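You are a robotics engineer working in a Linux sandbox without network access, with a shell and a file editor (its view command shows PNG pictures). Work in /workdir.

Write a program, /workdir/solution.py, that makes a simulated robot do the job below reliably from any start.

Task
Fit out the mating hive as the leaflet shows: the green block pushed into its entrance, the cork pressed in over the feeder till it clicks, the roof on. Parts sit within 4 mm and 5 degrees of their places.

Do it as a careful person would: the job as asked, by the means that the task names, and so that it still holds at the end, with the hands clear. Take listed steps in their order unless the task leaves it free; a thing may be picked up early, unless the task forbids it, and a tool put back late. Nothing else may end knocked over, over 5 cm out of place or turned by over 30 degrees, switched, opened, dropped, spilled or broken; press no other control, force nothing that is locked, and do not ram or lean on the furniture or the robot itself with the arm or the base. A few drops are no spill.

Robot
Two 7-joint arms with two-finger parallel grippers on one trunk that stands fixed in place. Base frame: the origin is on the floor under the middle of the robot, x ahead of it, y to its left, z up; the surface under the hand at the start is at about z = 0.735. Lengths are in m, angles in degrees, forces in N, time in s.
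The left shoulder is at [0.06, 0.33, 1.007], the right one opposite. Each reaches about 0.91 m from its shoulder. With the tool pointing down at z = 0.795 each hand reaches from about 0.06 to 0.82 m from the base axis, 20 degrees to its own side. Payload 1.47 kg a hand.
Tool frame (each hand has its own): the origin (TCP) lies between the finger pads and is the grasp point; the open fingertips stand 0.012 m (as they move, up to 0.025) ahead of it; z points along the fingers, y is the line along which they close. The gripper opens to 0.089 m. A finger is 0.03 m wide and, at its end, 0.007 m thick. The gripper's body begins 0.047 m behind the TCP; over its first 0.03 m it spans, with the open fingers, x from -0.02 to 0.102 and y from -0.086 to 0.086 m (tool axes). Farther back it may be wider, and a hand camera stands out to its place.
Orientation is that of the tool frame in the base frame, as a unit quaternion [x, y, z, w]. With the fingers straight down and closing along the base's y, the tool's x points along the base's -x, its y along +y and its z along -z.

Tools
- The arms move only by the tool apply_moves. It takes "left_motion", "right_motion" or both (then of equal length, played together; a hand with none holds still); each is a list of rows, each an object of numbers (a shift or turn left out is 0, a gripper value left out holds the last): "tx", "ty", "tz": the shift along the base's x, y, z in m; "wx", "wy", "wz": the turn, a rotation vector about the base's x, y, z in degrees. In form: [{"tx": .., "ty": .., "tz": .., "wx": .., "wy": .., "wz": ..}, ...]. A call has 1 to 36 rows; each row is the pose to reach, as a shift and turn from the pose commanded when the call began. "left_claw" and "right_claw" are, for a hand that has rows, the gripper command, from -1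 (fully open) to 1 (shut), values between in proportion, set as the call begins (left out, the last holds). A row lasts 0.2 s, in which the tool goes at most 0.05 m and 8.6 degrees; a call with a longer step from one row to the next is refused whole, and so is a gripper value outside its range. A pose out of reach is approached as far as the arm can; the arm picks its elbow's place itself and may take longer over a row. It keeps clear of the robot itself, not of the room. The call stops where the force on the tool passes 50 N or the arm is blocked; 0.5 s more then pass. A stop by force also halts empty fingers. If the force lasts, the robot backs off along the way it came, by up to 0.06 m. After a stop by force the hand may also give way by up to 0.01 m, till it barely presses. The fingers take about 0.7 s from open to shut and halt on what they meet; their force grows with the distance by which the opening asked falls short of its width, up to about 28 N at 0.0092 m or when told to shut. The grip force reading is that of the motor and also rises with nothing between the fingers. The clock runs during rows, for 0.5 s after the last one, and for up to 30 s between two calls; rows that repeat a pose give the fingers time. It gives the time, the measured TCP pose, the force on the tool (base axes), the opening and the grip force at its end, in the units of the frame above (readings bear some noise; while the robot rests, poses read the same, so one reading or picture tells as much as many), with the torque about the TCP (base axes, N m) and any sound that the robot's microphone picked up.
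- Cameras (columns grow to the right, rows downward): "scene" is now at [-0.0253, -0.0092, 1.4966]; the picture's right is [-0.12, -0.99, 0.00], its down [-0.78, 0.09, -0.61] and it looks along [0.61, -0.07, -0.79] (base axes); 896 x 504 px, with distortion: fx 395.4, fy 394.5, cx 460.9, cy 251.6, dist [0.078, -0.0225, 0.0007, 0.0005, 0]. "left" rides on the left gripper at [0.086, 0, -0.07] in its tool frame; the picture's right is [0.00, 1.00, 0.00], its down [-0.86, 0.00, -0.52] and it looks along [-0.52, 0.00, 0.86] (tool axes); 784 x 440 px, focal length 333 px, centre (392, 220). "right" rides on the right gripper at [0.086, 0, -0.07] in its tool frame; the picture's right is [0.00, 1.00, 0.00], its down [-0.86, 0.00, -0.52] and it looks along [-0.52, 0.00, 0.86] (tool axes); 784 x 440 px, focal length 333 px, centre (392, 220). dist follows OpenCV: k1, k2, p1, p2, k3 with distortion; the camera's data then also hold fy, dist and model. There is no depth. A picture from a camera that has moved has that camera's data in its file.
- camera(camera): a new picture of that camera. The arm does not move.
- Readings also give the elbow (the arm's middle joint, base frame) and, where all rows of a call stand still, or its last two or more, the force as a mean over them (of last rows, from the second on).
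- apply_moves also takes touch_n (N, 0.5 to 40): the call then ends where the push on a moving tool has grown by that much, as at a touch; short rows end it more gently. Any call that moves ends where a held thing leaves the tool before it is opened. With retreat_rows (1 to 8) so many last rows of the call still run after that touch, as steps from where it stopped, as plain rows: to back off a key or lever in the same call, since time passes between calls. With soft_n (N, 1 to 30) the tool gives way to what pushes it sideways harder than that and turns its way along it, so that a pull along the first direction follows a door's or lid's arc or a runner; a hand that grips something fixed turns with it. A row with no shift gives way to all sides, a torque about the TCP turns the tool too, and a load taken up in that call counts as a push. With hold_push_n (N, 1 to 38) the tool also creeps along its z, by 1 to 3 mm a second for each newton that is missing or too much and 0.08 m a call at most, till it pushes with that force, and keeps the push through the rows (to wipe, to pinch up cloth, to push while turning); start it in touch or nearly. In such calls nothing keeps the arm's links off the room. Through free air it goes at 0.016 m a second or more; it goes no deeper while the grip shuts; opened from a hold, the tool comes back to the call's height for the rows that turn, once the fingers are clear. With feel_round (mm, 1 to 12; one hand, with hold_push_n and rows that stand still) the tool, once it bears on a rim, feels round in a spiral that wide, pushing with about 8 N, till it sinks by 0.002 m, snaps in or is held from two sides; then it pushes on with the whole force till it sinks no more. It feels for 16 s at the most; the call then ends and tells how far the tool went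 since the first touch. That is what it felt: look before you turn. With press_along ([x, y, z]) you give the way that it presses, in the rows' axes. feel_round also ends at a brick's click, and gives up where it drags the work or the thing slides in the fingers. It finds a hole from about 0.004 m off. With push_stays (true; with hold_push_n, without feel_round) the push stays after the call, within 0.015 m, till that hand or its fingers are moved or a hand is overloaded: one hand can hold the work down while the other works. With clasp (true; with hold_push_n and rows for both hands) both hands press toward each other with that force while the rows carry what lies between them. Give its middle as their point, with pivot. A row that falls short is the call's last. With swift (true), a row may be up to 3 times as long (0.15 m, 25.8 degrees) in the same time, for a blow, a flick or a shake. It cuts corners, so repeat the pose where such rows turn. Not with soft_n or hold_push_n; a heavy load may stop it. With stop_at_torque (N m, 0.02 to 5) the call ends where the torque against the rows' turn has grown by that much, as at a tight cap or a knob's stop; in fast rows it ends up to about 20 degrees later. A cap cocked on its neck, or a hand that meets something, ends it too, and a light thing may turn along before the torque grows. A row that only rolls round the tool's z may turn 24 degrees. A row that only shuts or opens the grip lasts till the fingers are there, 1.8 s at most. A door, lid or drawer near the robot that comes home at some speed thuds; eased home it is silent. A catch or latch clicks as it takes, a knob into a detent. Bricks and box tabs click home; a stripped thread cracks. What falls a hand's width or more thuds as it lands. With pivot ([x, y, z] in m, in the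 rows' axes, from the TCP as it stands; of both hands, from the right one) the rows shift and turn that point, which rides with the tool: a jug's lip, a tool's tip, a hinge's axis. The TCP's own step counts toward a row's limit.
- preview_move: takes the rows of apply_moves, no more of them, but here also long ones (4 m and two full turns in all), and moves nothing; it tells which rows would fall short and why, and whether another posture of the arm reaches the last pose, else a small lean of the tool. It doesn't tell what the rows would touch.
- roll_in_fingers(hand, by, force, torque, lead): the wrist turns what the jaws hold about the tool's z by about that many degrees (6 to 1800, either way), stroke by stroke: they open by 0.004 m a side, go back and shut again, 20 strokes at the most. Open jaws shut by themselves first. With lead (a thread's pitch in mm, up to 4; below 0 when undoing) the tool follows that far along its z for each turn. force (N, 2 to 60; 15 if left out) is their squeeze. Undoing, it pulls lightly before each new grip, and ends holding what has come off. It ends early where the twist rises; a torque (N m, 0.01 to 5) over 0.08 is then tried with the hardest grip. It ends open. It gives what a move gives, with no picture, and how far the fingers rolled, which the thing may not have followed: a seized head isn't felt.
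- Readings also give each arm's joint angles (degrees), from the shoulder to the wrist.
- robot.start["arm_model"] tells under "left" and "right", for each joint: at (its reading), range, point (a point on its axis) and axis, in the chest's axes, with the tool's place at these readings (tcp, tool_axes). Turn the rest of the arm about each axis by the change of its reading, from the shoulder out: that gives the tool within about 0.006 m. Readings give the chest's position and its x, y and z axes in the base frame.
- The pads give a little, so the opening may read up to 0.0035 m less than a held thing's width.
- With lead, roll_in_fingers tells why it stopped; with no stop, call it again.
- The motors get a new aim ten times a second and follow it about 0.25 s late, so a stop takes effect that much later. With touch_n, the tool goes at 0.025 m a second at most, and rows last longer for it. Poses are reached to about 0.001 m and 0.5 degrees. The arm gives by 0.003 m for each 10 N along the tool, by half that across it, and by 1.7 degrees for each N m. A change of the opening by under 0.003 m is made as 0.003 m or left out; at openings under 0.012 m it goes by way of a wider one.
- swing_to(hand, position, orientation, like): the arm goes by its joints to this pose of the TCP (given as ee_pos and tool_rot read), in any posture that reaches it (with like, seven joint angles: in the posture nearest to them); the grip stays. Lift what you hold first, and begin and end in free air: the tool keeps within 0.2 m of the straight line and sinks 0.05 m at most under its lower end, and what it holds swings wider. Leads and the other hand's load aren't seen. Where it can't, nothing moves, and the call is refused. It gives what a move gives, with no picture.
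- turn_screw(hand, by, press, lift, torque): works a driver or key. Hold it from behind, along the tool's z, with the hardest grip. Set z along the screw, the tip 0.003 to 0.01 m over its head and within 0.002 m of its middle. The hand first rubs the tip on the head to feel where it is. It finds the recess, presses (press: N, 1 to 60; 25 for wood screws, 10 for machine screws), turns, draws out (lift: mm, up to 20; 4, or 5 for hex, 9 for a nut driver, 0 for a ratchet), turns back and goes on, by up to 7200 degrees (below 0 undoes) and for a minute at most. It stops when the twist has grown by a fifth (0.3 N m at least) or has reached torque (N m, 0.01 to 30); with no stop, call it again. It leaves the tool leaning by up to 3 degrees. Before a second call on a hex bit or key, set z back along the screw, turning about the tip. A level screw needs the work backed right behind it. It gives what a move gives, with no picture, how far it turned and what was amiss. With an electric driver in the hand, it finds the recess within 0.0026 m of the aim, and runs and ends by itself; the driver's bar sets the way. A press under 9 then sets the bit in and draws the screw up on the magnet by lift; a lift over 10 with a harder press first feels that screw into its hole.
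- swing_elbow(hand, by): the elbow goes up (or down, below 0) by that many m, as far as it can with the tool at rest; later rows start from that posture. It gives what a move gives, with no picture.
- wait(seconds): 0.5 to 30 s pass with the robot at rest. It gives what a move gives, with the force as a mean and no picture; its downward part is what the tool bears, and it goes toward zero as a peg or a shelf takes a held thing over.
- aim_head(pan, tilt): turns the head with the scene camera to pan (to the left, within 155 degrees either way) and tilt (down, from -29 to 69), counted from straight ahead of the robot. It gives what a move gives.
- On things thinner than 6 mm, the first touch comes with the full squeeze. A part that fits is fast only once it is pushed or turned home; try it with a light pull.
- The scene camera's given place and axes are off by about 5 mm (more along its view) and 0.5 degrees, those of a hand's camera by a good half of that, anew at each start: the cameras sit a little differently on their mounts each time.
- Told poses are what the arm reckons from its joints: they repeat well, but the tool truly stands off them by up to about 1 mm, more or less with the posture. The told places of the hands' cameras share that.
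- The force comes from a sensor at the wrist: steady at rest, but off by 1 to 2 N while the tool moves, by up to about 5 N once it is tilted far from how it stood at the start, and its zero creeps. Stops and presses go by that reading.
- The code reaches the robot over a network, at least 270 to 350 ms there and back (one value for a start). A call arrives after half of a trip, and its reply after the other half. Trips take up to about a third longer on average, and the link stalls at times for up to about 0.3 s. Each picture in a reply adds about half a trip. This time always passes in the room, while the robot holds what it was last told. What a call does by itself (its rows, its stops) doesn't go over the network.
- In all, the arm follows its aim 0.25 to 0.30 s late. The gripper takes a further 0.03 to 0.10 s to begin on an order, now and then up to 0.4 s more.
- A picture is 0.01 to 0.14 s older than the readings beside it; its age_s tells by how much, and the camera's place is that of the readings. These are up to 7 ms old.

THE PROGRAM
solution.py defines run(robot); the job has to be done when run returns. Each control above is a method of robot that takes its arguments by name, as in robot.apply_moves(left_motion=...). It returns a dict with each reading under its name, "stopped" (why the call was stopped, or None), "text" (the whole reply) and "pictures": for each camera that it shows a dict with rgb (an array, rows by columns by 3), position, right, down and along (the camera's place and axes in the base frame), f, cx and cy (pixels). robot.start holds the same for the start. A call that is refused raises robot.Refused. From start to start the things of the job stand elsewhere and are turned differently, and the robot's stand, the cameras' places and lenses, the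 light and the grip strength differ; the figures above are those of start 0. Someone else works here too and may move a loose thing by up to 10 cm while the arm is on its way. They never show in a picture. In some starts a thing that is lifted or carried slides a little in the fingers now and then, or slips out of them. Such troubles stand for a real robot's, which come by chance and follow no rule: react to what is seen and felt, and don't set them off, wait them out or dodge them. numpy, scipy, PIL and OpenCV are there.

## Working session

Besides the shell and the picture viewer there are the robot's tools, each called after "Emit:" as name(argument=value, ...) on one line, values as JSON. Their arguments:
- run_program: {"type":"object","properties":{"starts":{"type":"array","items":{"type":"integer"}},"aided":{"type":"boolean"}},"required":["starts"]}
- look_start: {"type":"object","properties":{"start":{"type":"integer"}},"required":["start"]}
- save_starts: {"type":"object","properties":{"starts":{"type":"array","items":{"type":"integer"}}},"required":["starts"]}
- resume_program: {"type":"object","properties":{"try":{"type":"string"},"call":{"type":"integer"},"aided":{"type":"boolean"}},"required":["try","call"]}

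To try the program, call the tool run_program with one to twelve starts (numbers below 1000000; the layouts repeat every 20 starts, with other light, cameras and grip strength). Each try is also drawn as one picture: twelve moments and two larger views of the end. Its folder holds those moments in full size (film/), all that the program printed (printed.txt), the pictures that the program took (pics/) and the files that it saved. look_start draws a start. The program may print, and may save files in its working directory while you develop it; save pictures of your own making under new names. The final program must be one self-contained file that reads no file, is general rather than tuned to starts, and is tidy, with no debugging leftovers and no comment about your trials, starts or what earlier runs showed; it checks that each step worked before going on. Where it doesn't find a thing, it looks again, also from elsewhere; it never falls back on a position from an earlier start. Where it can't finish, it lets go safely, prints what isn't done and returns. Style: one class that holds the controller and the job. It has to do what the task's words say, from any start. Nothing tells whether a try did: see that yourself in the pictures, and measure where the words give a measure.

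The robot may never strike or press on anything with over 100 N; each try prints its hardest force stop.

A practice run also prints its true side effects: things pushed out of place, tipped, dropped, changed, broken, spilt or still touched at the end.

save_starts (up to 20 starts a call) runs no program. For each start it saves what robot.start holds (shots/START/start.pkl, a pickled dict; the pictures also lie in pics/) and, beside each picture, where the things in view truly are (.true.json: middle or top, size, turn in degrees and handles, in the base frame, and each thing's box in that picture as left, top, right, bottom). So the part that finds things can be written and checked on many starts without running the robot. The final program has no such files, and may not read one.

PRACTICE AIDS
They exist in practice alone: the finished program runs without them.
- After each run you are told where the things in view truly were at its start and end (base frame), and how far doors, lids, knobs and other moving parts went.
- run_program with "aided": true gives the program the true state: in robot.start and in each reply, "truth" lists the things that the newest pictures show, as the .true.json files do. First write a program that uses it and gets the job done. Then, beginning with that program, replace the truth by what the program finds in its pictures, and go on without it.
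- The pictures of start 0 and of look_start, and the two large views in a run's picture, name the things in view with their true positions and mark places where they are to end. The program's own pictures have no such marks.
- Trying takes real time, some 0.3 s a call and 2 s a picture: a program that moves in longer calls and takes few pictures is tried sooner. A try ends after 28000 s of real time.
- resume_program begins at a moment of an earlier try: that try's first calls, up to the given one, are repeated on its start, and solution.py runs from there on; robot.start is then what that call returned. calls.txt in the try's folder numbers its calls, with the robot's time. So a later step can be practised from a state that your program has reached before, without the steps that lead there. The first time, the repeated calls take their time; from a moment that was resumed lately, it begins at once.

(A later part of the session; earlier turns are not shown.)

```bash
cd /workdir/dev; cat src/10_geometry.py src/20_shapes.py
```

```text
"""Fits out the mating hive: entrance block, queen excluder, feeder, frames, crown board, cork, roof.

Every thing has a model made of convex solids. The models are matched to the pictures to find the
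things, and they are used to choose grasps that leave room for the hand. Lengths are in mm, angles
in degrees, forces in N; a pose is a 4 x 4 matrix.
"""
from functools import cache
from itertools import combinations, product
from types import SimpleNamespace as Record

import cv2
import numpy as np
from numpy.linalg import inv, norm
from scipy.spatial import ConvexHull
from scipy.spatial.transform import Rotation


# ---------------------------------------------------------------- geometry

def pose(shift=(0, 0, 0), turn=(0, 0, 0)):
    """The pose with this origin and this rotation vector."""
    matrix = np.eye(4)
    matrix[:3, :3] = cv2.Rodrigues(np.radians(turn, dtype=float))[0]
    matrix[:3, 3] = shift
    return matrix


def shifted(x=0, y=0, z=0):
    return pose((x, y, z))


def turned(x=0, y=0, z=0):
    return pose(turn=(x, y, z))


def turn_of(matrix):
    return Rotation.from_matrix(matrix[:3, :3]).as_rotvec(degrees=True)


def yaw_of(matrix):
    return np.degrees(np.arctan2(matrix[1, 0], matrix[0, 0]))


def apart(a, b):
    """The distance and the angle between two poses."""
    return norm(a[:3, 3] - b[:3, 3]), norm(turn_of(inv(a) @ b))


def carried(matrix, points):
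    return np.asarray(points, float) @ matrix[:3, :3].T + matrix[:3, 3]


def unit(vectors):
    return vectors / (norm(vectors, axis=-1, keepdims=True) + 1e-12)


def box(x, y, z):
    """Corners of a box; each extent is a pair of limits or a half width."""
    return np.array(list(product(*[(-e, e) if np.isscalar(e) else e for e in (x, y, z)])), float)


def drum(radius, z, x=0):
    """Corners of an upright cylinder between the two heights z."""
    angles = np.radians(np.arange(0, 360, 15))
    return np.array([(x + radius * np.cos(a), radius * np.sin(a), h) for a in angles for h in z])


def make_shape(solids, spacing=3.0):
    """Turns (colour, corners) solids into face planes and points along the edges."""
    planes, colours, owner, points, tangents = [], [], [], [], []
    for index, (colour, corners) in enumerate(solids):
        faces = ConvexHull(corners).equations
        faces = faces[np.unique(faces.round(4) + 0.0, axis=0, return_index=True)[1]]
        planes += list(faces)
        colours += [list(COLOURS).index(colour)] * len(faces)
        owner += [index] * len(faces)
        on_face = np.abs(corners @ faces[:, :3].T + faces[:, 3]) < 1e-3
        for a, b in combinations(range(len(corners)), 2):
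            if np.sum(on_face[a] & on_face[b]) >= 2:
                edge = corners[b] - corners[a]
                count = max(1, round(norm(edge) / spacing))
                points += [corners[a] + edge * (k + 0.5) / count for k in range(count)]
                tangents += [unit(edge)] * count
    planes, corners = np.array(planes), np.vstack([corners for _, corners in solids])
    low, high = corners.min(0), corners.max(0)
    return Record(normals=planes[:, :3], offsets=-planes[:, 3], colours=np.array(colours),
                  owner=np.array(owner), first=np.searchsorted(owner, range(len(solids))),
                  points=np.array(points), tangents=np.array(tangents), corners=corners,
                  low=low, high=high, middle=(low + high) / 2)


def cast(shape, in_camera, rays):
    """Depth at which each camera ray meets the shape (or inf), and the face it meets (or -1)."""
    to_shape = inv(in_camera)
    origin, rays = to_shape[:3, 3], rays @ to_shape[:3, :3].T + 1e-9
    depth, face = np.full(len(rays), np.inf), np.full(len(rays), -1)
    bounds = np.sort([(shape.low - origin) / rays, (shape.high - origin) / rays], axis=0)
    near = np.flatnonzero(np.maximum(bounds[0].max(1), 0) < bounds[1].min(1))
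    if len(near):
        slope = rays[near] @ shape.normals.T + 1e-12
        cross = (shape.offsets - shape.normals @ origin) / slope
        inward = np.where(slope < 0, cross, -np.inf)
        enter = np.maximum.reduceat(inward, shape.first, axis=1)
        leave = np.minimum.reduceat(np.where(slope > 0, cross, np.inf), shape.first, axis=1)
        enter[(enter >= leave) | (enter <= 0)] = np.inf
        depth[near] = enter.min(1)
        face[near] = np.where(shape.owner == enter.argmin(1)[:, None], inward, -np.inf).argmax(1)
        face[np.isinf(depth)] = -1
    return depth, face


def room(points, shape, where, enough=25.0):
    """How far the nearest of the points keeps from a shape, up to `enough`."""
    local = (points - where[:3, 3]) @ where[:3, :3]
    local = local[np.all((local > shape.low - enough) & (local < shape.high + enough), axis=1)]
    if not len(local):
        return enough
    outside = np.maximum.reduceat(local @ shape.normals.T - shape.offsets, shape.first, axis=1)
    return min(enough, outside.min())


# ---------------------------------------------------------------- the things

# Mean and spread of each colour's tint: red over green, blue over green and lightness (see tint_of).
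COLOURS = {
    "blue": ((-0.47, 0.55, 0.0), (0.16, 0.17, 1.2)),
    "red": ((1.35, -0.12, -1.2), (0.32, 0.15, 0.8)),
    "green": ((-0.8, -0.5, -0.6), (0.2, 0.11, 0.8)),
    "yellow": ((0.27, -1.28, -0.3), (0.1, 0.2, 0.7)),
    "felt": ((-0.27, -0.01, -0.6), (0.07, 0.06, 0.45)),
    "pine": ((0.35, -0.52, 0.2), (0.09, 0.1, 0.8)),
    "ply": ((0.26, -0.38, -0.55), (0.08, 0.09, 0.7)),
    "beech": ((0.43, -0.36, -0.6), (0.08, 0.06, 0.7)),
    "cork": ((0.49, -0.48, 0.0), (0.1, 0.09, 0.7)),
    "wax": ((0.38, -0.8, -1.3), (0.1, 0.2, 0.6)),
    "steel": ((-0.05, 0.12, -0.1), (0.08, 0.1, 0.9)),
    "white": ((-0.02, 0.02, 0.7), (0.1, 0.1, 0.9)),
    "black": ((0.0, 0.05, -1.6), (0.08, 0.08, 0.45)),
    "hole": ((0.3, -0.15, -1.9), (0.25, 0.15, 0.5)),
    "table": ((0.28, -0.12, -0.85), (0.08, 0.06, 0.4)),
}
COLOUR_MEANS, COLOUR_SPREADS = np.transpose(list(COLOURS.values()), (1, 0, 2))

# The hive's x runs toward the feeder's bay, and the entrance is in the wall at -y.
RIM, LEDGE, FLOOR = 126, 118, 12
ENTRANCE_X, RAILS_X, FEEDER_X, HOLE_X = -35, 43, 76.5, 77
HIVE_NOTCHES = (19, -15, -49, -83)
RACK_NOTCHES = (63, 21, -21, -63)


def hive_solids():
    door = (ENTRANCE_X - 25, ENTRANCE_X + 25)
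    solids = [("ply", box(114, 68, (0, FLOOR))),
              ("yellow", box((-85, 15), (-108, -68), (0, FLOOR))),
              ("blue", box((-114, door[0]), (-68, -52), (FLOOR, 102))),
              ("blue", box(door, (-68, -52), (31, 102))),
              ("blue", box((door[1], 114), (-68, -52), (FLOOR, 102))),
              ("blue", box(114, (52, 68), (FLOOR, 102)))]
    teeth = np.reshape(sorted([-107, 107] + [x + e for x in HIVE_NOTCHES for e in (-9, 9)]), (-1, 2))
    for side in (-1, 1):
        ledge = (52 * side, 61 * side)
        solids += [("blue", box((102 * side, 114 * side), 52, (FLOOR, 102))),
                   ("blue", box((107 * side, 114 * side), 61, (102, RIM))),
                   ("blue", box(114, (61 * side, 68 * side), (102, RIM))),
                   ("ply", box((102 * side, 107 * side), 52, (102, LEDGE)))]
        solids += [("ply", box((RAILS_X + 2.8 * s, RAILS_X + 7 * s), (47 * side, 52 * side), (FLOOR, 102)))
                   for s in (-1, 1)]
        solids += [("ply", np.vstack([box((a, b), ledge, (102, LEDGE - 2)),
                                      box((a + 2, b - 2), ledge, [LEDGE])])) for a, b in teeth]
    return solids


def frame_solids():
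    return [("pine", box(8, 60, (-14, 0))), ("pine", box(7, 40.5, (-96, -91))),
            ("pine", box(7, (-47, -40.5), (-96, -14))), ("pine", box(7, (40.5, 47), (-96, -14))),
            ("wax", box(1, 40.5, (-91, -14)))]


def excluder_solids():
    return [("steel", box(2, 51, (-103, 0)))]


def rack_solids():
    solids = [("beech", box((-88, 131), 66, (0, 10)))]
    teeth = np.reshape(sorted([-87, 87] + [x + e for x in RACK_NOTCHES for e in (-10.5, 10.5)]), (-1, 2))
    for side in (-1, 1):
        rail = (52 * side, 66 * side)
        solids += [("beech", box(87, rail, (85, 100))),
                   ("beech", box((109 + 4.5 * side, 109 + 14 * side), 45, (10, 35)))]
        solids += [("beech", box(tuple(x), rail, (100, 104))) for x in teeth]
        solids += [("beech", box(tuple(x), rail, (10, 85))) for x in teeth[[0, -1]]]
    return solids


def full_rack_solids():
    frames = [(colour, corners + (x, 0, 114)) for x in RACK_NOTCHES for colour, corners in frame_solids()]
    return rack_solids() + frames + [(colour, corners + (109, 0, 113)) for colour, corners in excluder_solids()]


def feeder_solids():
    solids = [("red", box(20, 47, (0, 3))), ("white", box(20, 5, (58, 102)))]
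    for side in (-1, 1):
        solids += [("red", box((20 * side, 23 * side), 50, (0, 102))),
                   ("red", box(20, (47 * side, 50 * side), (0, 102)))]
    return solids


def block_solids():
    return [("green", box(29, (-19, 3), (0, 22))),
            ("green", np.vstack([box(24, (3, 17), (0, 18)), box(22, [19], (2, 16))]))]


def board_solids():
    return [("pine", box(106, 60, (0, 6))), ("beech", box(40, 9, (6, 24))),
            ("hole", drum(11, (1, 6.02), HOLE_X))]


def cork_solids():
    return [("cork", np.vstack([drum(15, (6, 22.5)), drum(13.6, [24])])), ("cork", drum(10.5, (0, 6)))]


def roof_solids():
    solids = [("white", np.vstack([box(123, 77, (0, 34)), box(123, [0], [58])])),
              ("white", box(128, 9, (60, 82)))]
    return solids + [("felt", np.vstack([box(128, [0], (59, 63)), box(128, [y], (33.5, 37.5))]))
                     for y in (-83, 83)]


def leaflet_solids():
    return [("white", np.vstack([box(210, (-96, -93), [0]), box(210, (93, 96), [265])]))]


def fingertip(opening):
    """How far the fingertips stand ahead of the TCP; the fingers swing on links 55 long."""
    return np.sqrt(55 ** 2 - (opening / 2 - 8.9) ** 2) - 30.5


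def finger_solids(opening):
    solids = []
    for side in (-1, 1):
        for corners in (box(15.2, (0.4, 2), (-38, -0.5)), box(16.3, (2, 6.9), (-37, -2.7)),
                        box(10.8, (6.9, 12), (-45, -11)), box(17, (5, 19), (-54, -38)),
                        np.vstack([box(9, (8, 22), [-50]), box(9, (28, 42), (-82, -70))])):
            solids.append(("black", (corners + (0, opening / 2, fingertip(opening))) * (1, side, 1)))
    return solids


def wrist_solids():
    """The gripper's body, the wrist behind it and the hand camera on its stalk."""
    camera = shifted(86.3, 0, -70.1) @ turned(y=-31.2)
    return [("white", np.vstack([box(20, 50, [-47]), box(25, 52, [-85]), drum(37, [-150])])),
            ("white", drum(39, (-290, -150))),
            ("black", carried(camera, box(14, 14, (-25, 1)))),
            ("black", carried(camera, box((-65, -14), 5, (-22, -11))))]
```

```bash
cd /workdir/dev; cat src/30_vision.py src/40_reach.py
```

```text
# ---------------------------------------------------------------- vision

def tint_of(rgb):
    level = np.log((np.clip(rgb, 0, 255) + 12) / (275 - np.clip(rgb, 0, 255)))
    return np.stack([level[..., 0] - level[..., 1], level[..., 2] - level[..., 1], level.mean(-1)], -1)


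def likeness(tint, colour):
    """From 0 to 1: how well a tint suits a colour, given by name or by index."""
    index = list(COLOURS).index(colour) if isinstance(colour, str) else colour
    distance = np.sum(((tint - COLOUR_MEANS[index]) / COLOUR_SPREADS[index]) ** 2, -1)
    return 1 / (1 + (distance / 6) ** 3)


def make_view(picture):
    """A picture as a pinhole view. `hiders` lists the (shape, pose) pairs that ride with the camera."""
    where = np.eye(4)
    axes = np.column_stack([picture["right"], picture["down"], picture["along"]])
    where[:3, :3], where[:3, 3] = Rotation.from_matrix(axes).as_matrix(), 1000 * np.array(picture["position"])
    focal = np.array([picture["f"], picture.get("fy", picture["f"])])
    centre = np.array([picture["cx"], picture["cy"]]) - 0.5
    rgb = np.asarray(picture["rgb"], np.float32)
    if picture.get("dist") is not None:
        lens = np.array([[focal[0], 0, centre[0]], [0, focal[1], centre[1]], [0, 0, 1]])
        rgb = cv2.undistort(rgb, lens, np.array(picture["dist"], float))
    return Record(told=where, pose=where, focal=focal, centre=centre, rgb=cv2.GaussianBlur(rgb, (0, 0), 0.6),
                  size=np.array(rgb.shape[1::-1]), cast=np.zeros(3), hiders=[])


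def project(view, points):
    return points[..., :2] / np.maximum(points[..., 2:], 1) * view.focal + view.centre


def rays_through(view, pixels):
    return np.column_stack([(pixels - view.centre) / view.focal, np.ones(len(pixels))])


def on_level(view, pixels, height):
    """Where the rays through these pixels come down to a height."""
    rays = rays_through(view, pixels) @ view.pose[:3, :3].T
    return view.pose[:3, 3] + rays * (height - view.pose[2, 3]) / np.minimum(rays[:, 2:], -1e-3)


def inside(view, pixels, border=0):
    return np.all((pixels >= border) & (pixels <= view.size - 1 - border), axis=-1)


def sample(view, pixels):
    return cv2.remap(view.rgb, pixels.astype(np.float32), None, cv2.INTER_CUBIC, borderMode=cv2.BORDER_REPLICATE)


def pixel_grid(low, high, step):
    return np.stack(np.meshgrid(*[np.arange(a, b + step / 2, step) for a, b in zip(low, high)]), -1)


def colour_cast(view, table):
    """By how much this camera's tints are off, judged by the wood of the table."""
    pixels = pixel_grid((0, 0), view.size - 1, 4)
    tint = tint_of(sample(view, pixels)).reshape(-1, 3)
    spots = on_level(view, pixels.reshape(-1, 2), table)
    off = tint[np.all(np.abs(spots[:, :2] - (480, -150)) < (220, 550), axis=1)] - COLOURS["table"][0]
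    return np.median(off[np.all(np.abs(off) < (0.22, 0.17, 1.0), axis=1)], axis=0)


def depth_of(view, hiders, pixels):
    """Depth of the nearest of the (shape, pose) pairs at each pixel."""
    rays, to_camera = rays_through(view, pixels), inv(view.pose)
    depths = [cast(shape, to_camera @ where, rays)[0] for shape, where in hiders]
    return np.min(depths + [np.full(len(pixels), np.inf)], axis=0)


def expected_edges(view, shape, in_camera, hiders):
    """The edge points of a shape that should show plainly, with the faces on their two sides."""
    points = carried(in_camera, shape.points)
    index = np.flatnonzero((points[:, 2] > 20) & inside(view, project(view, points), 5))
    pixels, depth = project(view, points[index]), points[index, 2]
    along = unit(project(view, points[index] + 0.1 * shape.tangents[index] @ in_camera[:3, :3].T) - pixels)
    across = along[:, ::-1] * (-1, 1)
    hits = [cast(shape, in_camera, rays_through(view, pixels + step * across)) for step in (-1.5, -0.03, 0.03, 1.5)]
    faces = np.array([face for _, face in hits])
    colours, normals = np.where(faces < 0, -1, shape.colours[faces]), shape.normals[faces]
    same = (colours[1:] == colours[:-1]) & ((faces[1:] < 0) | (np.sum(normals[1:] * normals[:-1], -1) > 0.6))
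    upward = normals @ (view.pose @ in_camera)[2, :3]
    lighter = upward[3] - upward[0]
    plain = (same[0] & same[2] & (faces[1] != faces[2]) & (np.minimum(hits[1][0], hits[2][0]) > depth - 1)
             & ((colours[0] != colours[3]) | (np.abs(lighter) > 0.5)))
    for step in (-3, 3):
        plain[plain] = depth_of(view, hiders, (pixels + step * across)[plain]) > depth[plain] - 2
    return Record(points=shape.points[index[plain]], pixels=pixels[plain], along=along[plain],
                  across=across[plain], colours=colours[[0, 3]][:, plain], lighter=lighter[plain])


def find_edges(view, shape, in_camera, hiders, reach):
    """Looks up to `reach` pixels across each expected edge for a step between the right colours."""
    edges = expected_edges(view, shape, in_camera, hiders)
    edges.strength = np.zeros(len(edges.pixels))
    if not len(edges.pixels):
        return edges
    steps = np.arange(-reach - 2.5, reach + 2.6, 0.5)
    line = edges.pixels[:, None] + steps[:, None] * edges.across[:, None]
    rgb = np.mean([sample(view, line + k * edges.along[:, None]) for k in (-1.5, -0.5, 0.5, 1.5)], axis=0)
    tint = tint_of(rgb) - view.cast
    before, after, steps = tint[:, :-8], tint[:, 8:], steps[4:-4]
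    slope = norm(rgb[:, 5:-3] - rgb[:, 3:-5] + (rgb[:, 6:-2] - rgb[:, 2:-6]) / 2, axis=2) / 2
    first, second = edges.colours[:, :, None]
    suits = (np.where(first < 0, 1 - 0.7 * likeness(before, second), likeness(before, first))
             * np.where(second < 0, 1 - 0.7 * likeness(after, first), likeness(after, second))
             * ((first != second) | ((after - before)[..., 2] * edges.lighter[:, None] > 0)))
    peak = np.pad((slope[:, 1:-1] >= slope[:, 2:]) & (slope[:, 1:-1] > slope[:, :-2]), ((0, 0), (1, 1)))
    strength = peak * np.clip((slope - 3) / (slope + 12), 0, 1) * suits ** 0.4
    best = np.clip((strength * np.exp(-0.4 * (steps / reach) ** 2)).argmax(1), 1, len(steps) - 2)
    rows = np.arange(len(best))
    left, top, right = (slope[rows, best + k] for k in (-1, 0, 1))
    offset = steps[best] + 0.25 * np.clip((left - right) / (left - 2 * top + right - 1e-9), -1, 1)
    edges.pixels = edges.pixels + offset[:, None] * edges.across
    edges.strength = strength[rows, best]
    return edges


def unknown(start, spread):
    """A pose to be fitted; `spread` tells how far it may shift along and turn about its own axes."""
    return Record(start=start, pose=start, spread=np.array(spread, float))


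def chained(links):
    matrix = np.eye(4)
    for link in links:
        matrix = matrix @ getattr(link, "pose", link)
    return matrix


def edge_errors(unknowns, view, chain, edges):
    """The edges' errors in pixels, and how these change with the unknown poses."""
    points = carried(chained(chain), edges.points)
    errors = np.sum((project(view, points) - edges.pixels) * edges.across, axis=1)
    pull = edges.across * view.focal / points[:, 2:]
    pull = np.column_stack([pull, -np.sum(pull * points[:, :2], axis=1) / points[:, 2]])
    slopes = np.zeros((len(points), 6 * len(unknowns)))
    for (slot, item), (place, link) in product(enumerate(unknowns), enumerate(chain, 1)):
        if link is item:
            local = pull @ chained(chain[:place])[:3, :3]
            lever = carried(chained(chain[place:]), edges.points)
            slopes[:, 6 * slot:6 * slot + 6] = np.hstack([local, np.radians(np.cross(lever, local))])
    return errors, slopes


def adjust(unknowns, sightings, reaches=(8, 4, 2, 2)):
    """Moves the unknown poses till the models lie on the pictures' edges.

    A sighting is (view, shape, chain, hiders); the product of its chain of poses and unknowns is
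    the shape's pose in the camera. Gives, for each, the share and the number of edge points met.
    """
    stiffness = np.concatenate([item.spread for item in unknowns]) ** -2.0
    for reach in reaches:
        found = [find_edges(view, shape, chained(chain), hiders, reach) for view, shape, chain, hiders in sightings]
        for scale in reach * np.array([0.8, 0.5, 0.35, 0.25, 0.25]):
            drift = [inv(item.start) @ item.pose for item in unknowns]
            gradient = stiffness * np.concatenate([np.r_[d[:3, 3], turn_of(d)] for d in drift])
            curvature, met = np.diag(stiffness), []
            for (view, _, chain, _), edges in zip(sightings, found):
                errors, slopes = edge_errors(unknowns, view, chain, edges)
                weights = 2 * edges.strength ** 2 / (1 + (errors / scale) ** 2) ** 2
                curvature += slopes.T @ (slopes * weights[:, None])
                gradient += slopes.T @ (errors * weights)
                met.append((np.abs(errors) < 1) & (edges.strength > 0.15))
            steps = -np.linalg.solve(curvature, gradient).reshape(-1, 6)
            doubts = np.sqrt(np.diag(inv(curvature))).reshape(-1, 6)
            for item, step, doubt in zip(unknowns, steps, doubts):
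                item.pose, item.doubt = item.pose @ pose(step[:3], step[3:]), doubt
    return [Record(share=m.sum() / max(len(m), 1), count=int(m.sum()), expected=len(m)) for m in met]


def colour_match(view, shape, where, hiders):
    """How well the picture has the shape's colours where it should show (0 to 1), and how much of it shows."""
    in_camera = inv(view.pose) @ where
    corners = np.clip(project(view, carried(in_camera, shape.corners)), -view.size / 2, 1.5 * view.size)
    pixels = pixel_grid(corners.min(0), corners.max(0), max(np.ptp(corners, axis=0).max() / 45, 0.5)).reshape(-1, 2)
    depth, face = cast(shape, in_camera, rays_through(view, pixels))
    shows = (face >= 0) & inside(view, pixels) & (depth < depth_of(view, hiders, pixels) + 1)
    if shows.sum() < 10:
        return 0.0, 0.0
    tint = tint_of(sample(view, pixels[None, shows]))[0] - view.cast
    return likeness(tint, shape.colours[face[shows]]).mean(), shows.sum() / np.sum(face >= 0)


def patches(view, colour, hiders):
    """Middles of the patches of a colour that known things don't account for, the largest first."""
    pixels = pixel_grid((0, 0), view.size - 2, 2)
    mask = likeness(tint_of(sample(view, pixels)) - view.cast, colour) > 0.5
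    known = np.zeros(mask.shape, np.uint8)
    known[mask] = np.isfinite(depth_of(view, hiders, pixels[mask]))
    mask = (mask & (cv2.dilate(known, np.ones((3, 3))) == 0)).astype(np.uint8)
    mask = cv2.morphologyEx(mask, cv2.MORPH_OPEN, np.ones((2, 2)))
    _, _, stats, middles = cv2.connectedComponentsWithStats(cv2.morphologyEx(mask, cv2.MORPH_CLOSE, np.ones((5, 5))))
    areas = 4 * stats[1:, cv2.CC_STAT_AREA]
    return [(2 * middles[1 + k], areas[k]) for k in np.argsort(-areas)]


def guesses(view, shape, colour, rest, level, hiders, yaws):
    """Rough poses on a level at which the shape, lying as `rest`, covers patches of its colour."""
    middle, results, tried = carried(rest, shape.middle), [], []
    for pixel, area in patches(view, colour, hiders):
        spot = on_level(view, pixel[None], level + middle[2])[0]
        size = norm(shape.high - shape.low) / 2
        radius = size * view.focal[0] / carried(inv(view.pose), spot)[2]
        if area < 0.02 * radius ** 2 or norm(spot[:2]) > 1100 or any(norm(spot - s) < size / 2 for s in tried):
            continue
        tried.append(spot)
        step = radius / 15
        window = pixel_grid(pixel - 19 * step, pixel + 19 * step, step)
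        field = pixel_grid(pixel - 31 * step, pixel + 31 * step, step)
        tint = tint_of(sample(view, field)) - view.cast
        free = inside(view, field) & np.isinf(depth_of(view, hiders, field.reshape(-1, 2))).reshape(field.shape[:2])
        gains = {c: ((likeness(tint, c) - 0.5) * free).astype(np.float32) for c in set(shape.colours)}
        rays = rays_through(view, window.reshape(-1, 2))
        for yaw in yaws:
            lying = turned(z=yaw) @ pose(-middle)
            face = cast(shape, inv(view.pose) @ pose(spot) @ lying @ rest, rays)[1].reshape(window.shape[:2])
            drawn = np.where(face < 0, -1, shape.colours[face])
            score = sum(cv2.matchTemplate(gain, (drawn == c).astype(np.float32), cv2.TM_CCORR)
                        for c, gain in gains.items())
            _, best, _, corner = cv2.minMaxLoc(score)
            moved = on_level(view, (pixel + (np.array(corner) - 12) * step)[None], spot[2])[0]
            results.append((best, pose(moved) @ lying))
        if len(tried) == 5:
            break
    chosen = []
    for score, where in sorted(results, key=lambda result: -result[0]):
        if score > 0 and all(np.any(np.greater(apart(where, other), (30, 25))) for other in chosen):
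            chosen.append(where)
    return chosen[:4]


# ---------------------------------------------------------------- the hand and its grips

TABLE = 735
OPEN = 88.8
SHOULDERS = {"left": np.array([60.0, 330, 1007]), "right": np.array([60.0, -330, 1007])}
CAMERA = shifted(86.3, 0, -70.1) @ turned(y=-31.17) @ turned(z=90)
DOWN = turned(y=180)


def raised(where, height):
    return shifted(z=height) @ where


def between(a, b, share):
    middle = a @ pose(turn=share * turn_of(inv(a) @ b))
    middle[:3, 3] = a[:3, 3] + share * (b[:3, 3] - a[:3, 3])
    return middle


def heading(tool):
    """The way along the table in which the hand camera looks."""
    return np.degrees(np.arctan2(-tool[0, 1], tool[1, 1]))


def lean(tool):
    return np.degrees(np.arccos(np.clip(-tool[2, 2], -1, 1)))


def bearing(side, tool):
    way = tool[:3, 3] - SHOULDERS[side]
    return np.degrees(np.arctan2(way[1], way[0]))


def twist(side, tool):
    """How far the wrist is rolled from the middle of its range."""
    return (heading(tool) - bearing(side, tool)) % 360 - 180


def stretch(side, tool):
    """The distance from the shoulder to the joint that bends the wrist; 649 is the straight arm."""
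    way = carried(inv(tool), SHOULDERS[side])
    return np.hypot(way[2] + 247, norm(way[:2]) - 76)


def strain(side, tool):
    """How awkward a pose is for an arm; infinite where it is out of reach."""
    span, roll = stretch(side, tool), abs(twist(side, tool))
    if not 150 < span < 634 or roll > 168 or lean(tool) > 52:
        return np.inf
    return (max(span - 590, 0) / 25) ** 2 + (max(220 - span, 0) / 35) ** 2 + (roll / 150) ** 6


@cache
def finger_shape(opening):
    return make_shape(finger_solids(opening), 5.0)


@cache
def wrist_points():
    return make_shape(wrist_solids(), 9.0).points


def grips(point, across, width, opening, tilts=(0,), cost=0.0):
    """Grips from above that shut along the direction `across` on a point 10 behind the fingertips."""
    return [Record(tool=pose(point) @ turned(z=across + flip) @ DOWN @ turned(y=tilt) @ shifted(z=10 - fingertip(width)),
                   width=width, opening=opening, cost=cost + (tilt / (30 if tilt > 0 else 20)) ** 2)
            for flip in (-90, 90) for tilt in tilts]


def wall_grips():
    tilts = (0, 15, 30, -15)
    found = [grips((x, 60 * side, RIM - 22), 90, 16, 40, tilts, abs(x) / 100)
             for side in (-1, 1) for x in (-65, -35, 0, 30)]
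    return sum(found + [grips((108 * side, 0, RIM - 22), 0, 12, 40, tilts, 1) for side in (-1, 1)], [])


def block_grips():
    by_ends = [grips((0, y, z), 0, 58, opening, (0, -8, -12, -16, -22, 15, 30), (z - 15) / 6 + (80 - opening) / 20)
               for y in (-8, -17, -20) for z in (15, 19) for opening in (80, 68)]
    return sum(by_ends + [grips((0, 0, z), 90, 38, 50, (0, 15, 30), 1 + (z - 13) / 6) for z in (13, 18)], [])


def cork_grips():
    return sum([grips((0, 0, 18.5 + tilt / 5), across, 30, 44, [tilt])
                for across in range(0, 180, 20) for tilt in (0, 15, 30)], [])


def make_things():
    """All things by name. `seats` are a part's right poses in the hive, `lift` is the rise that frees it."""
    def thing(name, solids, spacing, colour, seat=None, turns=(0, 180), lift=40, handles=(), fixed=False):
        return Record(name=name, shape=make_shape(solids, spacing), colour=colour, lift=lift, grips=list(handles),
                      turns=turns, seats=[pose(seat, (0, 0, turn)) for turn in turns] if seat else [],
                      fixed=fixed, pose=None, in_hive=None)

    bar_grips = sum([grips((0, y, -7), 0, 16, 26, (0, 15, 30, 40), abs(y) / 15) for y in (0, -20, 20)], [])
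    things = [
        thing("hive", hive_solids(), 4, "blue", turns=[0], handles=wall_grips()),
        thing("rack", rack_solids(), 6, "beech", turns=[0], fixed=True),
        thing("leaflet", leaflet_solids(), 8, "white", turns=[0], fixed=True),
        thing("block", block_solids(), 2, "green", (ENTRANCE_X, -71, FLOOR), [0], handles=block_grips()),
        thing("excluder", excluder_solids(), 2, "steel", (RAILS_X, 0, FLOOR + 103), lift=112,
              handles=grips((0, 0, -16), 0, 4, 22, (0, 10, 18, 30))),
        thing("feeder", feeder_solids(), 3, "red", (FEEDER_X, 0, FLOOR), lift=40,
              handles=grips((0, 0, 88), 90, 10, 34, (0, 8))),
        *[thing(f"frame {k}", frame_solids(), 2.5, "pine", (x, 0, 116), lift=106, handles=bar_grips)
          for k, x in enumerate(HIVE_NOTCHES, 1)],
        thing("board", board_solids(), 3, "pine", (0, 0, LEDGE), [0],
              handles=grips((0, 0, 19), 90, 18, 40, [0]) + grips((0, 0, 22), 90, 18, 40, [15])),
        thing("cork", cork_solids(), 2, "cork", (HOLE_X, 0, LEDGE), range(0, 360, 20), handles=cork_grips()),
        thing("roof", roof_solids(), 5, "felt", (0, 0, RIM - 20),
              handles=grips((0, 0, 75), 90, 18, 44, [0]) + grips((0, 0, 78), 90, 18, 44, (-15, 15)))]
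    return {item.name: item for item in things}
```

```bash
cd /workdir/dev; cat src/50_job.py
```

```text
# ---------------------------------------------------------------- the job

Setback = RuntimeError
STANDING = (30, 30, 0.5, 0.08, 0.08, 10)


class HiveFitter:
    """Controls both arms and works through the leaflet."""

    def __init__(self, robot):
        self.robot = robot
        self.things = make_things()
        self.hive, self.rack = self.things["hive"], self.things["rack"]
        self.hands = [Record(side=side, offset=np.zeros(3), mount=np.eye(4), holds=None) for side in SHOULDERS]
        self.casts = {}
        self.take_in(robot.start)

    # ---- readings and motion

    def take_in(self, reply):
        self.reply = reply
        for hand in self.hands:
            hand.told = 1000 * np.array(reply[f"{hand.side}_ee_pos"])
            hand.opening = 1000 * reply[f"{hand.side}_grip_width"]
            hand.force = np.array(reply[f"{hand.side}_contact_force"])
            hand.pose = pose(hand.told + hand.offset,
                             Rotation.from_quat(reply[f"{hand.side}_tool_rot"]).as_rotvec(degrees=True))
        self.follow()

    def follow(self):
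        """Lets held things go with their hand, and fitted parts with the hive."""
        for hand in self.hands:
            if hand.holds:
                hand.holds.pose = hand.pose @ inv(hand.grasp)
        for thing in self.things.values():
            if thing.in_hive is not None:
                thing.pose = self.hive.pose @ thing.in_hive

    def other(self, hand):
        return self.hands[hand is self.hands[0]]

    @staticmethod
    def rows_from(start, poses):
        keys = ("tx", "ty", "tz", "wx", "wy", "wz")
        return [dict(zip(keys, np.r_[(p - start)[:3, 3] / 1000, turn_of(p @ inv(start))].tolist())) for p in poses]

    def move(self, hand, path, opening=None, step=40.0, pause=0, **options):
        """Takes the tool through a list of poses. Tells whether it got to the last one."""
        start = hand.pose
        poses = [start] * pause
        for a, b in zip([start] + path, path):
            distance, angle = apart(a, b)
            count = max(1, int(np.ceil(max(distance / step, angle / 8))))
            poses += [between(a, b, k / count) for k in range(1, count + 1)]
        if opening is not None:
            options[f"{hand.side}_claw"] = float(np.clip(1 - 2 * opening / OPEN, -1, 1))
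        while poses:
            count = next((k for k, p in enumerate(poses) if k == 36 or apart(start, p)[1] > 170), len(poses))
            options[f"{hand.side}_motion"] = self.rows_from(start, poses[:count])
            self.take_in(self.robot.apply_moves(**options))
            start, poses = poses[count - 1], poses[count:]
            distance, angle = apart(hand.pose, start)
            if self.reply["stopped"] or distance > 6 or angle > 3:
                return False
        return True

    def set_fingers(self, hand, opening):
        self.move(hand, [hand.pose], opening)

    def settle(self, hand, goal):
        """Works off the small error that a move leaves."""
        for _ in range(2):
            if np.any(np.greater(apart(hand.pose, goal), (0.3, 0.2))):
                self.move(hand, [goal], step=15, pause=1)

    def swing(self, hand, goal):
        """Goes to a pose by the joints, ending with the elbow up."""
        sign = 1 if hand.side == "right" else -1
        like = [sign * bearing(hand.side, goal), 0, 0, 110, 0, 70, -sign * twist(hand.side, goal)]
        try:
            self.take_in(self.robot.swing_to(
                hand=hand.side, position=((goal[:3, 3] - hand.offset) / 1000).tolist(),
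                orientation=Rotation.from_matrix(goal[:3, :3]).as_quat().tolist(), like=list(map(float, like))))
        except self.robot.Refused:
            return False
        return np.all(np.less(apart(hand.pose, goal), (8, 4)))

    def cruising(self, hand, tool):
        """The same pose, high enough for the hand and its load to pass over everything."""
        tops = [carried(t.pose, t.shape.corners)[:, 2].max() for t in self.obstacles(hand.holds)
                if t.name != "leaflet"]
        low = tool[2, 3] - 30
        if hand.holds:
            low = min(low, carried(tool @ inv(hand.grasp), hand.holds.shape.corners)[:, 2].min())
        return raised(tool, max(0, max(tops + [TABLE + RIM]) + 18 - low))

    def travel(self, hand, goal, opening=None):
        """Rises, crosses over with the wrist rolling the way that it can, and sinks to the goal."""
        start, end = self.cruising(hand, hand.pose), self.cruising(hand, goal)
        if apart(hand.pose, goal)[0] < 30 and apart(hand.pose, goal)[1] < 10:
            start, end = hand.pose, goal
        roll = (twist(hand.side, end) + bearing(hand.side, end)) - (twist(hand.side, start) + bearing(hand.side, start))
        count = int(max(apart(start, end)[0] / 36, abs(roll) / 7, 1)) + 1
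        unrolled = end @ inv(pose(end[:3, 3])) if False else pose(end[:3, 3]) @ turned(z=-roll) @ pose(-end[:3, 3]) @ end
        path = []
        for share in np.linspace(0, 1, count + 1):
            tool = between(start, unrolled, share)
            tool = pose(tool[:3, 3]) @ turned(z=roll * share) @ pose(-tool[:3, 3]) @ tool
            inward = pose(unit((SHOULDERS[hand.side] - tool[:3, 3]) * (5, 5, 0)) * 5)
            while stretch(hand.side, tool) > 636:
                tool = inward @ tool
            path.append(self.cruising(hand, tool) if start is not hand.pose else tool)
        if self.move(hand, path + [goal], opening):
            return
        if self.reply["stopped"] and norm(hand.force) > 8:
            raise Setback("the hand met something on its way")
        self.check_grip(hand)
        self.move(hand, [raised(self.cruising(hand, hand.pose), 60)])
        if not (self.swing(hand, raised(path[-1], 50)) and self.move(hand, [path[-1], goal])):
            raise Setback("the arm doesn't get there")

    def park(self, hand):
        rest = shifted(330, 1.6 * SHOULDERS[hand.side][1], 1080) @ turned(z=180) @ DOWN
        if apart(hand.pose, rest)[0] > 20:
            self.travel(hand, rest)

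    def check_grip(self, hand):
        """Notices a part that has left the fingers."""
        if hand.holds and hand.opening < max(hand.grip.width - 6, 0.6):
            lost, hand.holds = hand.holds, None
            lost.pose = None
            raise Setback(f"the {lost.name} slipped out of the fingers")

    # ---- seeing

    def view_of(self, camera, picture):
        view = make_view(picture)
        if camera not in self.casts:
            self.casts[camera] = colour_cast(view, TABLE)
        view.cast = self.casts[camera]
        for hand in self.hands:
            if hand.side == camera:
                view.pose = view.told @ hand.mount
                hand.pose = view.told @ inv(CAMERA)
                hand.offset = hand.pose[:3, 3] - hand.told
                view.hiders = [(finger_shape(round(hand.opening)), hand.pose)]
        self.follow()
        return view

    def look(self, camera):
        return self.view_of(camera, self.robot.camera(camera=camera)["pictures"][camera])

    def obstacles(self, *but):
        return [t for t in self.things.values() if t.pose is not None and all(t is not b for b in but)]

    def hiders(self, view, *but):
        return view.hiders + [(t.shape, t.pose) for t in self.obstacles(*but)]

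    def calibrate(self, hand, views):
        """Finds how the camera sits on its hand from the outline of the open fingers."""
        solids = finger_solids(OPEN)
        pads = make_shape([s for k, s in enumerate(solids) if k % 5 < 3], 1.0)
        links = make_shape([s for k, s in enumerate(solids) if k % 5 >= 3])
        tool = unknown(inv(CAMERA), (3, 3, 3, 0.4, 0.4, 0.4))
        for reaches in ((22, 16), (10, 5), (3, 2)):
            adjust([tool], [(view, pads, [tool], [(links, view.pose @ tool.pose)]) for view in views], reaches)
        hand.mount = inv(tool.pose @ CAMERA)
        for view in views:
            view.pose = view.told @ hand.mount

    def match(self, view, shape, start, hiders, spread=STANDING, reaches=(10, 6, 3, 2)):
        """Fits a shape from a rough pose, and rates how well the picture bears it out."""
        where = unknown(start, spread)
        result = adjust([where], [(view, shape, [inv(view.pose), where], hiders)], reaches)[0]
        result.pose, result.doubt = where.pose, where.doubt
        result.colour, result.shown = colour_match(view, shape, result.pose, hiders)
        result.score = result.share * result.colour * result.shown ** 0.3
        result.good = result.share > 0.48 and result.colour > 0.45 and result.shown > 0.2 and result.count > 20
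        return result

    def search(self, view, thing, shape=None):
        """The best match for a thing anywhere on the table in this view, or None."""
        shape = shape or thing.shape
        hiders = self.hiders(view, thing, *[t for t in self.obstacles() if thing is self.hive and t.in_hive is not None])
        yaws = range(-120, -50, 10) if thing.name == "leaflet" else range(0, 360 // len(thing.turns), 10)
        starts = guesses(view, shape, "pine" if thing is self.rack else thing.colour, np.eye(4), TABLE, hiders, yaws)
        results = [self.match(view, shape, start, hiders) for start in starts]
        if results and len(thing.turns) == 1 and not thing.fixed:
            results.append(self.match(view, shape, max(results, key=lambda r: r.score).pose @ turned(z=180), hiders))
        return max((r for r in results if r.good), key=lambda r: r.score, default=None)

    def overview(self, hand, x=470, y=190, height=1240, yaw=180):
        """A view straight down from high above this hand's half of the table."""
        y = y if hand.side == "left" else -y - 150
        self.travel(hand, shifted(x, y, height) @ turned(z=yaw + 90) @ DOWN @ inv(CAMERA), None if hand.holds else OPEN)
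        return self.look(hand.side)

    def survey(self):
        views = []
        for hand in self.hands:
            own = [self.view_of(hand.side, self.robot.start["pictures"][hand.side])] if hand is self.hands[0] else own_next
            if hand is self.hands[0]:
                own_next = [self.view_of("right", self.robot.start["pictures"]["right"])]
                self.park(self.hands[1])
            own += [self.overview(hand, yaw=180), self.overview(hand, x=560, height=1200, yaw=160 if hand.side == "left" else 200)]
            self.calibrate(hand, own)
            views += own[1:]
            self.park(hand)
        for name in ("hive", "rack", "board", "roof", "feeder", "block", "cork", "leaflet"):
            thing = self.things[name]
            shape = make_shape(full_rack_solids(), 6) if thing is self.rack else None
            found = [r for r in (self.search(view, thing, shape) for view in views) if r]
            print(name, [(round(r.share, 2), round(r.colour, 2), round(r.shown, 2)) for r in found])
            if found:
                thing.pose = max(found, key=lambda r: r.score).pose
            if thing is self.rack and found:
                self.things["excluder"].pose = thing.pose @ shifted(109, 0, 113)
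                for k, x in enumerate(RACK_NOTCHES, 1):
                    self.things[f"frame {k}"].pose = thing.pose @ shifted(x, 0, 114)
        self.ground = ConvexHull(np.vstack([carried(t.pose, t.shape.corners)[:, :2] for t in self.obstacles()]))

    def observe(self, view, thing):
        """Brings a standing thing's pose up to date from a view. Tells whether it was seen."""
        result = self.match(view, thing.shape, thing.pose, self.hiders(view, thing), reaches=(8, 4, 2, 2))
        print("   see", thing.name, np.round([result.share, result.colour, result.shown], 2), result.count, (inv(thing.pose) @ result.pose)[:3, 3].round(2), turn_of(inv(thing.pose) @ result.pose).round(2))
        if not result.good:
            result = self.search(view, thing)
        if result:
            thing.pose = result.pose
            self.follow()
        return bool(result)

    def observe_held(self, view, hand):
        """Measures how the part lies between the fingers."""
        part = hand.holds
        slide = unknown(np.eye(4), (2, 0.5, 1, 0.3, 0.7, 0.3))
        chain = [inv(view.pose) @ hand.pose, slide, inv(hand.grasp)]
        result = adjust([slide], [(view, part.shape, chain, self.hiders(view, part))], (8, 4, 2, 2))[0]
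        print("   held", part.name, round(result.share, 2), result.count, slide.pose[:3, 3].round(2), turn_of(slide.pose).round(2), slide.doubt.round(2))
        hand.grasp = hand.grasp @ inv(slide.pose)
        self.follow()

    # ---- planning

    def hand_room(self, tool, opening, obstacles):
        """The room that the hand has to spare in this pose; below 0 it is too near something."""
        spare = 8.0
        for points, margin in ((finger_shape(round(opening)).points, 1.2), (wrist_points(), 5)):
            points = carried(tool, points)
            spare = min([spare, points[:, 2].min() - TABLE - margin]
                        + [room(points, t.shape, t.pose, 14) - margin for t in obstacles])
            if spare < 0:
                break
        return spare

    def effort(self, hand, tools, opening, obstacles):
        """The cost of a run of tool poses; infinite where one is out of reach or has no room."""
        cost = max(strain(hand.side, tool) for tool in tools)
        spare = np.inf
        for tool in tools:
            if cost == np.inf or spare < 0:
                break
            spare = min(spare, self.hand_room(tool, opening, obstacles))
        return cost + 2 / (1 + spare) if spare >= 0 else np.inf

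    def pick_cost(self, hand, part, where, grip):
        tool = where @ grip.tool
        near = self.obstacles(part) + [Record(shape=part.shape, pose=where)]
        return self.effort(hand, [raised(tool, h) for h in (0, 25, 60, max(part.lift, 100))], grip.opening, near)

    def seat_cost(self, hand, part, seat, grip):
        where = self.hive.pose @ seat
        if part.name == "block":
            tools = [where @ pose(way) @ grip.tool for way in ((0, 0, 0), (0, -24, 0), (0, -24, 60), (0, -24, 130))]
        else:
            tools = [raised(where @ grip.tool, h) for h in (0, 25, self.entry(part, seat) + 25)]
        return self.effort(hand, tools, min(grip.opening, grip.width + 9), self.obstacles(part))

    @staticmethod
    def entry(part, seat):
        """How far a part has to sink from the height of the rim to its seat."""
        return RIM - seat[2, 3] - part.shape.low[2]

    def direct_plan(self, part, where):
        """The best hand, grip and seat to take a part from `where` into the hive in one go, or None."""
        plans = []
        for hand in self.hands:
            extra = 0 if part.name != "block" else getattr(self.hold_plan(self.other(hand)), "cost", np.inf)
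            for grip, seat in product(part.grips, part.seats):
                rough = extra + grip.cost + sum(strain(hand.side, p @ grip.tool) for p in (where, self.hive.pose @ seat))
                if rough < np.inf:
                    plans.append(Record(hand=hand, grip=grip, seat=seat, spot=None, cost=rough, extra=extra))
        return self.cheapest(plans, lambda p: p.extra + p.grip.cost + self.seat_cost(p.hand, part, p.seat, p.grip)
                             + self.pick_cost(p.hand, part, where, p.grip))

    @staticmethod
    def cheapest(plans, true_cost):
        """The plan of least true cost; the cost that a plan comes with is a lower bound."""
        best = None
        for plan in sorted(plans, key=lambda p: p.cost):
            if best and plan.cost > best.cost - 0.5:
                break
            plan.cost = true_cost(plan)
            if plan.cost < (best.cost if best else np.inf):
                best = plan
        return best

    def hold_plan(self, hand):
        """How this hand can hold the wall across from the entrance, or None."""
        plans = [Record(hand=hand, grip=grip, cost=grip.cost + abs(grip.tool[0, 3] - ENTRANCE_X) / 25)
                 for grip in self.hive.grips if grip.tool[1, 3] > 40]
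        return self.cheapest(plans, lambda p: p.cost + self.pick_cost(hand, self.hive, self.hive.pose, p.grip))

    def free_spots(self, part):
        """Places to set a part down: empty notches of the rack for a frame, else the open table."""
        others = self.obstacles(part)
        if part.name.startswith("frame"):
            spots = [self.rack.pose @ pose((x, 0, 114), (0, 0, turn)) for x in RACK_NOTCHES for turn in part.turns]
            return [s for s in spots if all(apart(s, t.pose)[0] > 15 for t in others)]
        places = pixel_grid(self.ground.min_bound, self.ground.max_bound, 35).reshape(-1, 2)
        size = norm((part.shape.high - part.shape.low)[:2]) / 2
        places = places[np.max(places @ self.ground.equations[:, :2].T + self.ground.equations[:, 2], axis=1) < -size / 2]
        places = [p for p in places if all(room(drum(size, (5, 60)) + (*p, TABLE), t.shape, t.pose) > 20 for t in others)]
        places.sort(key=lambda p: norm(p - self.hive.pose[:2, 3]) + norm(p - (350, 0)))
        return [pose((*p, TABLE), (0, 0, yaw)) for p in places[:12] for yaw in range(0, 360, 45)]

    def relay_plan(self, part):
        """How to bring a part to a spot from which it can go into the hive, or None."""
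        picks = [Record(hand=hand, grip=grip, cost=grip.cost + self.pick_cost(hand, part, part.pose, grip))
                 for hand in self.hands for grip in part.grips]
        picks = [p for p in picks if p.cost < np.inf]
        options = []
        for spot in self.free_spots(part) if picks else []:
            first = self.cheapest([Record(**vars(p), spot=spot) for p in picks],
                                  lambda p: p.cost + self.pick_cost(p.hand, part, spot, p.grip))
            second = first and self.direct_plan(part, spot)
            if second:
                first.cost += second.cost
                options.append(first)
                if len(options) == 6:
                    break
        return min(options, key=lambda p: p.cost, default=None)

    def plan(self, part):
        return self.direct_plan(part, part.pose) or self.relay_plan(part)

    # ---- handling

    def take(self, hand, thing, grip):
        """Looks at a thing from just above, and closes the fingers on it."""
        planned = thing.pose
        self.travel(hand, raised(planned @ grip.tool, 70), OPEN)
        if not self.observe(self.look(hand.side), thing):
            thing.pose = None
            raise Setback(f"the {thing.name} isn't where it was")
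        thing.pose = min((thing.pose @ turned(z=turn) for turn in thing.turns), key=lambda p: apart(p, planned)[1])
        if apart(thing.pose, planned)[0] > 10 or (apart(thing.pose, planned)[1] > 8 and thing.name != "cork"):
            raise Setback(f"the {thing.name} has moved")
        goal = thing.pose @ grip.tool
        self.move(hand, [raised(goal, 40)], grip.opening, step=15, pause=2)
        self.settle(hand, raised(goal, 40))
        if not self.move(hand, [goal], step=5, touch_n=4):
            raise Setback(f"the fingers met something on their way to the {thing.name}")
        self.settle(hand, goal)
        self.set_fingers(hand, 0)
        print("   grip", hand.opening, grip.width, hand.force)
        if not max(grip.width - 5, 0.6) < hand.opening < grip.width + 3:
            raise Setback(f"the fingers missed the {thing.name}")
        off = (inv(goal) @ hand.pose)
        hand.holds, hand.grip, hand.grasp = thing, grip, grip.tool @ pose(off[:3, 3] * (1, 0, 1), turn_of(off) * (0, 1, 0))
        thing.in_hive = None

    def lift(self, hand):
        self.move(hand, [raised(hand.pose, 12)], step=6)
        self.move(hand, [raised(hand.pose, hand.holds.lift - 12)], step=25)
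        self.check_grip(hand)

    def let_go(self, hand, rise=70):
        self.set_fingers(hand, min(hand.grip.opening, hand.grip.width + 9))
        hand.holds = None
        self.move(hand, [raised(hand.pose, rise)], step=20)

    def line_up(self, hand, place):
        """Brings the held part to a pose in the hive's frame, checking both by sight."""
        for _ in range(4):
            self.check_grip(hand)
            view = self.look(hand.side)
            self.observe_held(view, hand)
            if not self.observe(view, self.hive):
                print("   hive unseen")
            goal = self.hive.pose @ place @ hand.grasp
            distance, angle = apart(hand.pose, goal)
            print("   line up", round(distance, 2), round(angle, 2))
            if distance > 12:
                self.travel(hand, goal)
            self.settle(hand, goal)
            if distance < 2 and angle < 1:
                return
        raise Setback(f"the {hand.holds.name} can't be lined up")

    def lower(self, hand, goal, step=4, touch=3.5):
        """Sinks straight toward a pose till it is there or bears on something. Gives the way left."""
        self.move(hand, [goal], step=step, touch_n=touch)
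        left = hand.pose[2, 3] - goal[2, 3]
        print("   lower", (hand.pose - goal)[:3, 3].round(2), hand.force, self.reply["stopped"], self.reply["text"].split("time_s")[0])
        return left

    def insert(self, hand, seat):
        part = hand.holds
        entry = self.entry(part, seat)
        self.travel(hand, self.hive.pose @ raised(seat, entry + 12) @ hand.grasp)
        self.line_up(hand, raised(seat, entry + 12))
        if part.name.startswith("frame"):
            self.lower(hand, self.hive.pose @ raised(seat, 30) @ hand.grasp, 5)
            self.line_up(hand, raised(seat, 30))
        if part.name == "board":
            self.line_up(hand, raised(seat, entry + 3))
        self.lower(hand, self.hive.pose @ raised(seat, -(12 if part.name == "roof" else 2)) @ hand.grasp, 3)
        if part.name == "cork":
            self.move(hand, [hand.pose], pause=10, hold_push_n=20, feel_round=4)
            print(self.reply["text"].split("time_s")[0], (inv(self.hive.pose) @ part.pose)[:3, 3])
        part.in_hive = inv(self.hive.pose) @ part.pose
        print("   in hive", part.in_hive[:3, 3].round(1), turn_of(part.in_hive).round(1))
        self.let_go(hand)
        if part.name == "cork":
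            top = self.hive.pose @ seat @ shifted(z=24 + fingertip(0))
            top[:3, :3] = hand.pose[:3, :3]
            self.move(hand, [raised(top, 15)], 0, pause=3)
            self.lower(hand, raised(top, -3), 2)
            for force in (15, 25, 38):
                self.move(hand, [hand.pose], pause=10, hold_push_n=force)
                print(force, (hand.pose - top)[:3, 3], hand.force, self.reply["text"].split("time_s")[0])
            self.move(hand, [raised(hand.pose, 70)])
        self.set_fingers(hand, OPEN)
        view = self.look(hand.side)
        self.observe(view, self.hive)
        result = self.match(view, part.shape, part.pose, self.hiders(view, part), (3, 3, 2, 2, 2, 2), (6, 3, 2))
        print("   result", result.share, result.count, (inv(self.hive.pose) @ result.pose)[:3, 3].round(1), turn_of(inv(self.hive.pose) @ result.pose).round(1), result.doubt.round(2))

    def push_block(self, hand, seat):
        part, holder = hand.holds, self.other(hand)
        before = shifted(y=-24) @ seat
        self.travel(hand, self.hive.pose @ raised(before, 15) @ hand.grasp)
        self.take(holder, self.hive, self.hold_plan(holder).grip)
        holder.holds = None
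        self.line_up(hand, raised(before, 0.6))
        for y in (-12, -6, -3, 0, 2, 4, 6):
            self.move(hand, [self.hive.pose @ shifted(y=y, z=0.5) @ seat @ hand.grasp], step=3)
            print("   push", y, (inv(self.hive.pose) @ part.pose)[:3, 3].round(1), hand.force, holder.force, holder.pose[:3, 3].round(1), self.reply["text"].split("time_s")[0])
        self.look(hand.side)
        self.move(hand, [self.hive.pose @ seat @ hand.grasp], step=3)
        part.in_hive = seat
        self.let_go(hand, 30)
        self.look(hand.side)
        self.let_go(holder)
        self.park(holder)

    def set_down(self, hand, spot):
        part = hand.holds
        self.travel(hand, raised(spot @ hand.grasp, part.lift))
        self.check_grip(hand)
        self.observe_held(self.look(hand.side), hand)
        self.settle(hand, raised(spot @ hand.grasp, part.lift))
        self.lower(hand, raised(spot @ hand.grasp, -1.5))
        self.let_go(hand)

    def install(self, part):
        for _ in range(5):
            try:
                plan = self.plan(part)
                print(part.name, self.reply["time_s"], plan and (plan.hand.side, round(plan.cost, 1), plan.spot is not None, round(lean(plan.grip.tool)), round(twist(plan.hand.side, part.pose @ plan.grip.tool))))
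                if not plan:
                    return
                self.park(self.other(plan.hand))
                self.take(plan.hand, part, plan.grip)
                self.lift(plan.hand)
                if plan.spot is not None:
                    self.set_down(plan.hand, plan.spot)
                    continue
                (self.push_block if part.name == "block" else self.insert)(plan.hand, plan.seat)
                return
            except Setback as trouble:
                print(trouble)
                if part.pose is None or any(h.holds for h in self.hands):
                    raise

    def run(self):
        self.survey()
        for part in self.things.values():
            if part.seats:
                self.install(part)
        for hand in self.hands:
            self.park(hand)


def run(robot):
    HiveFitter(robot).run()
```

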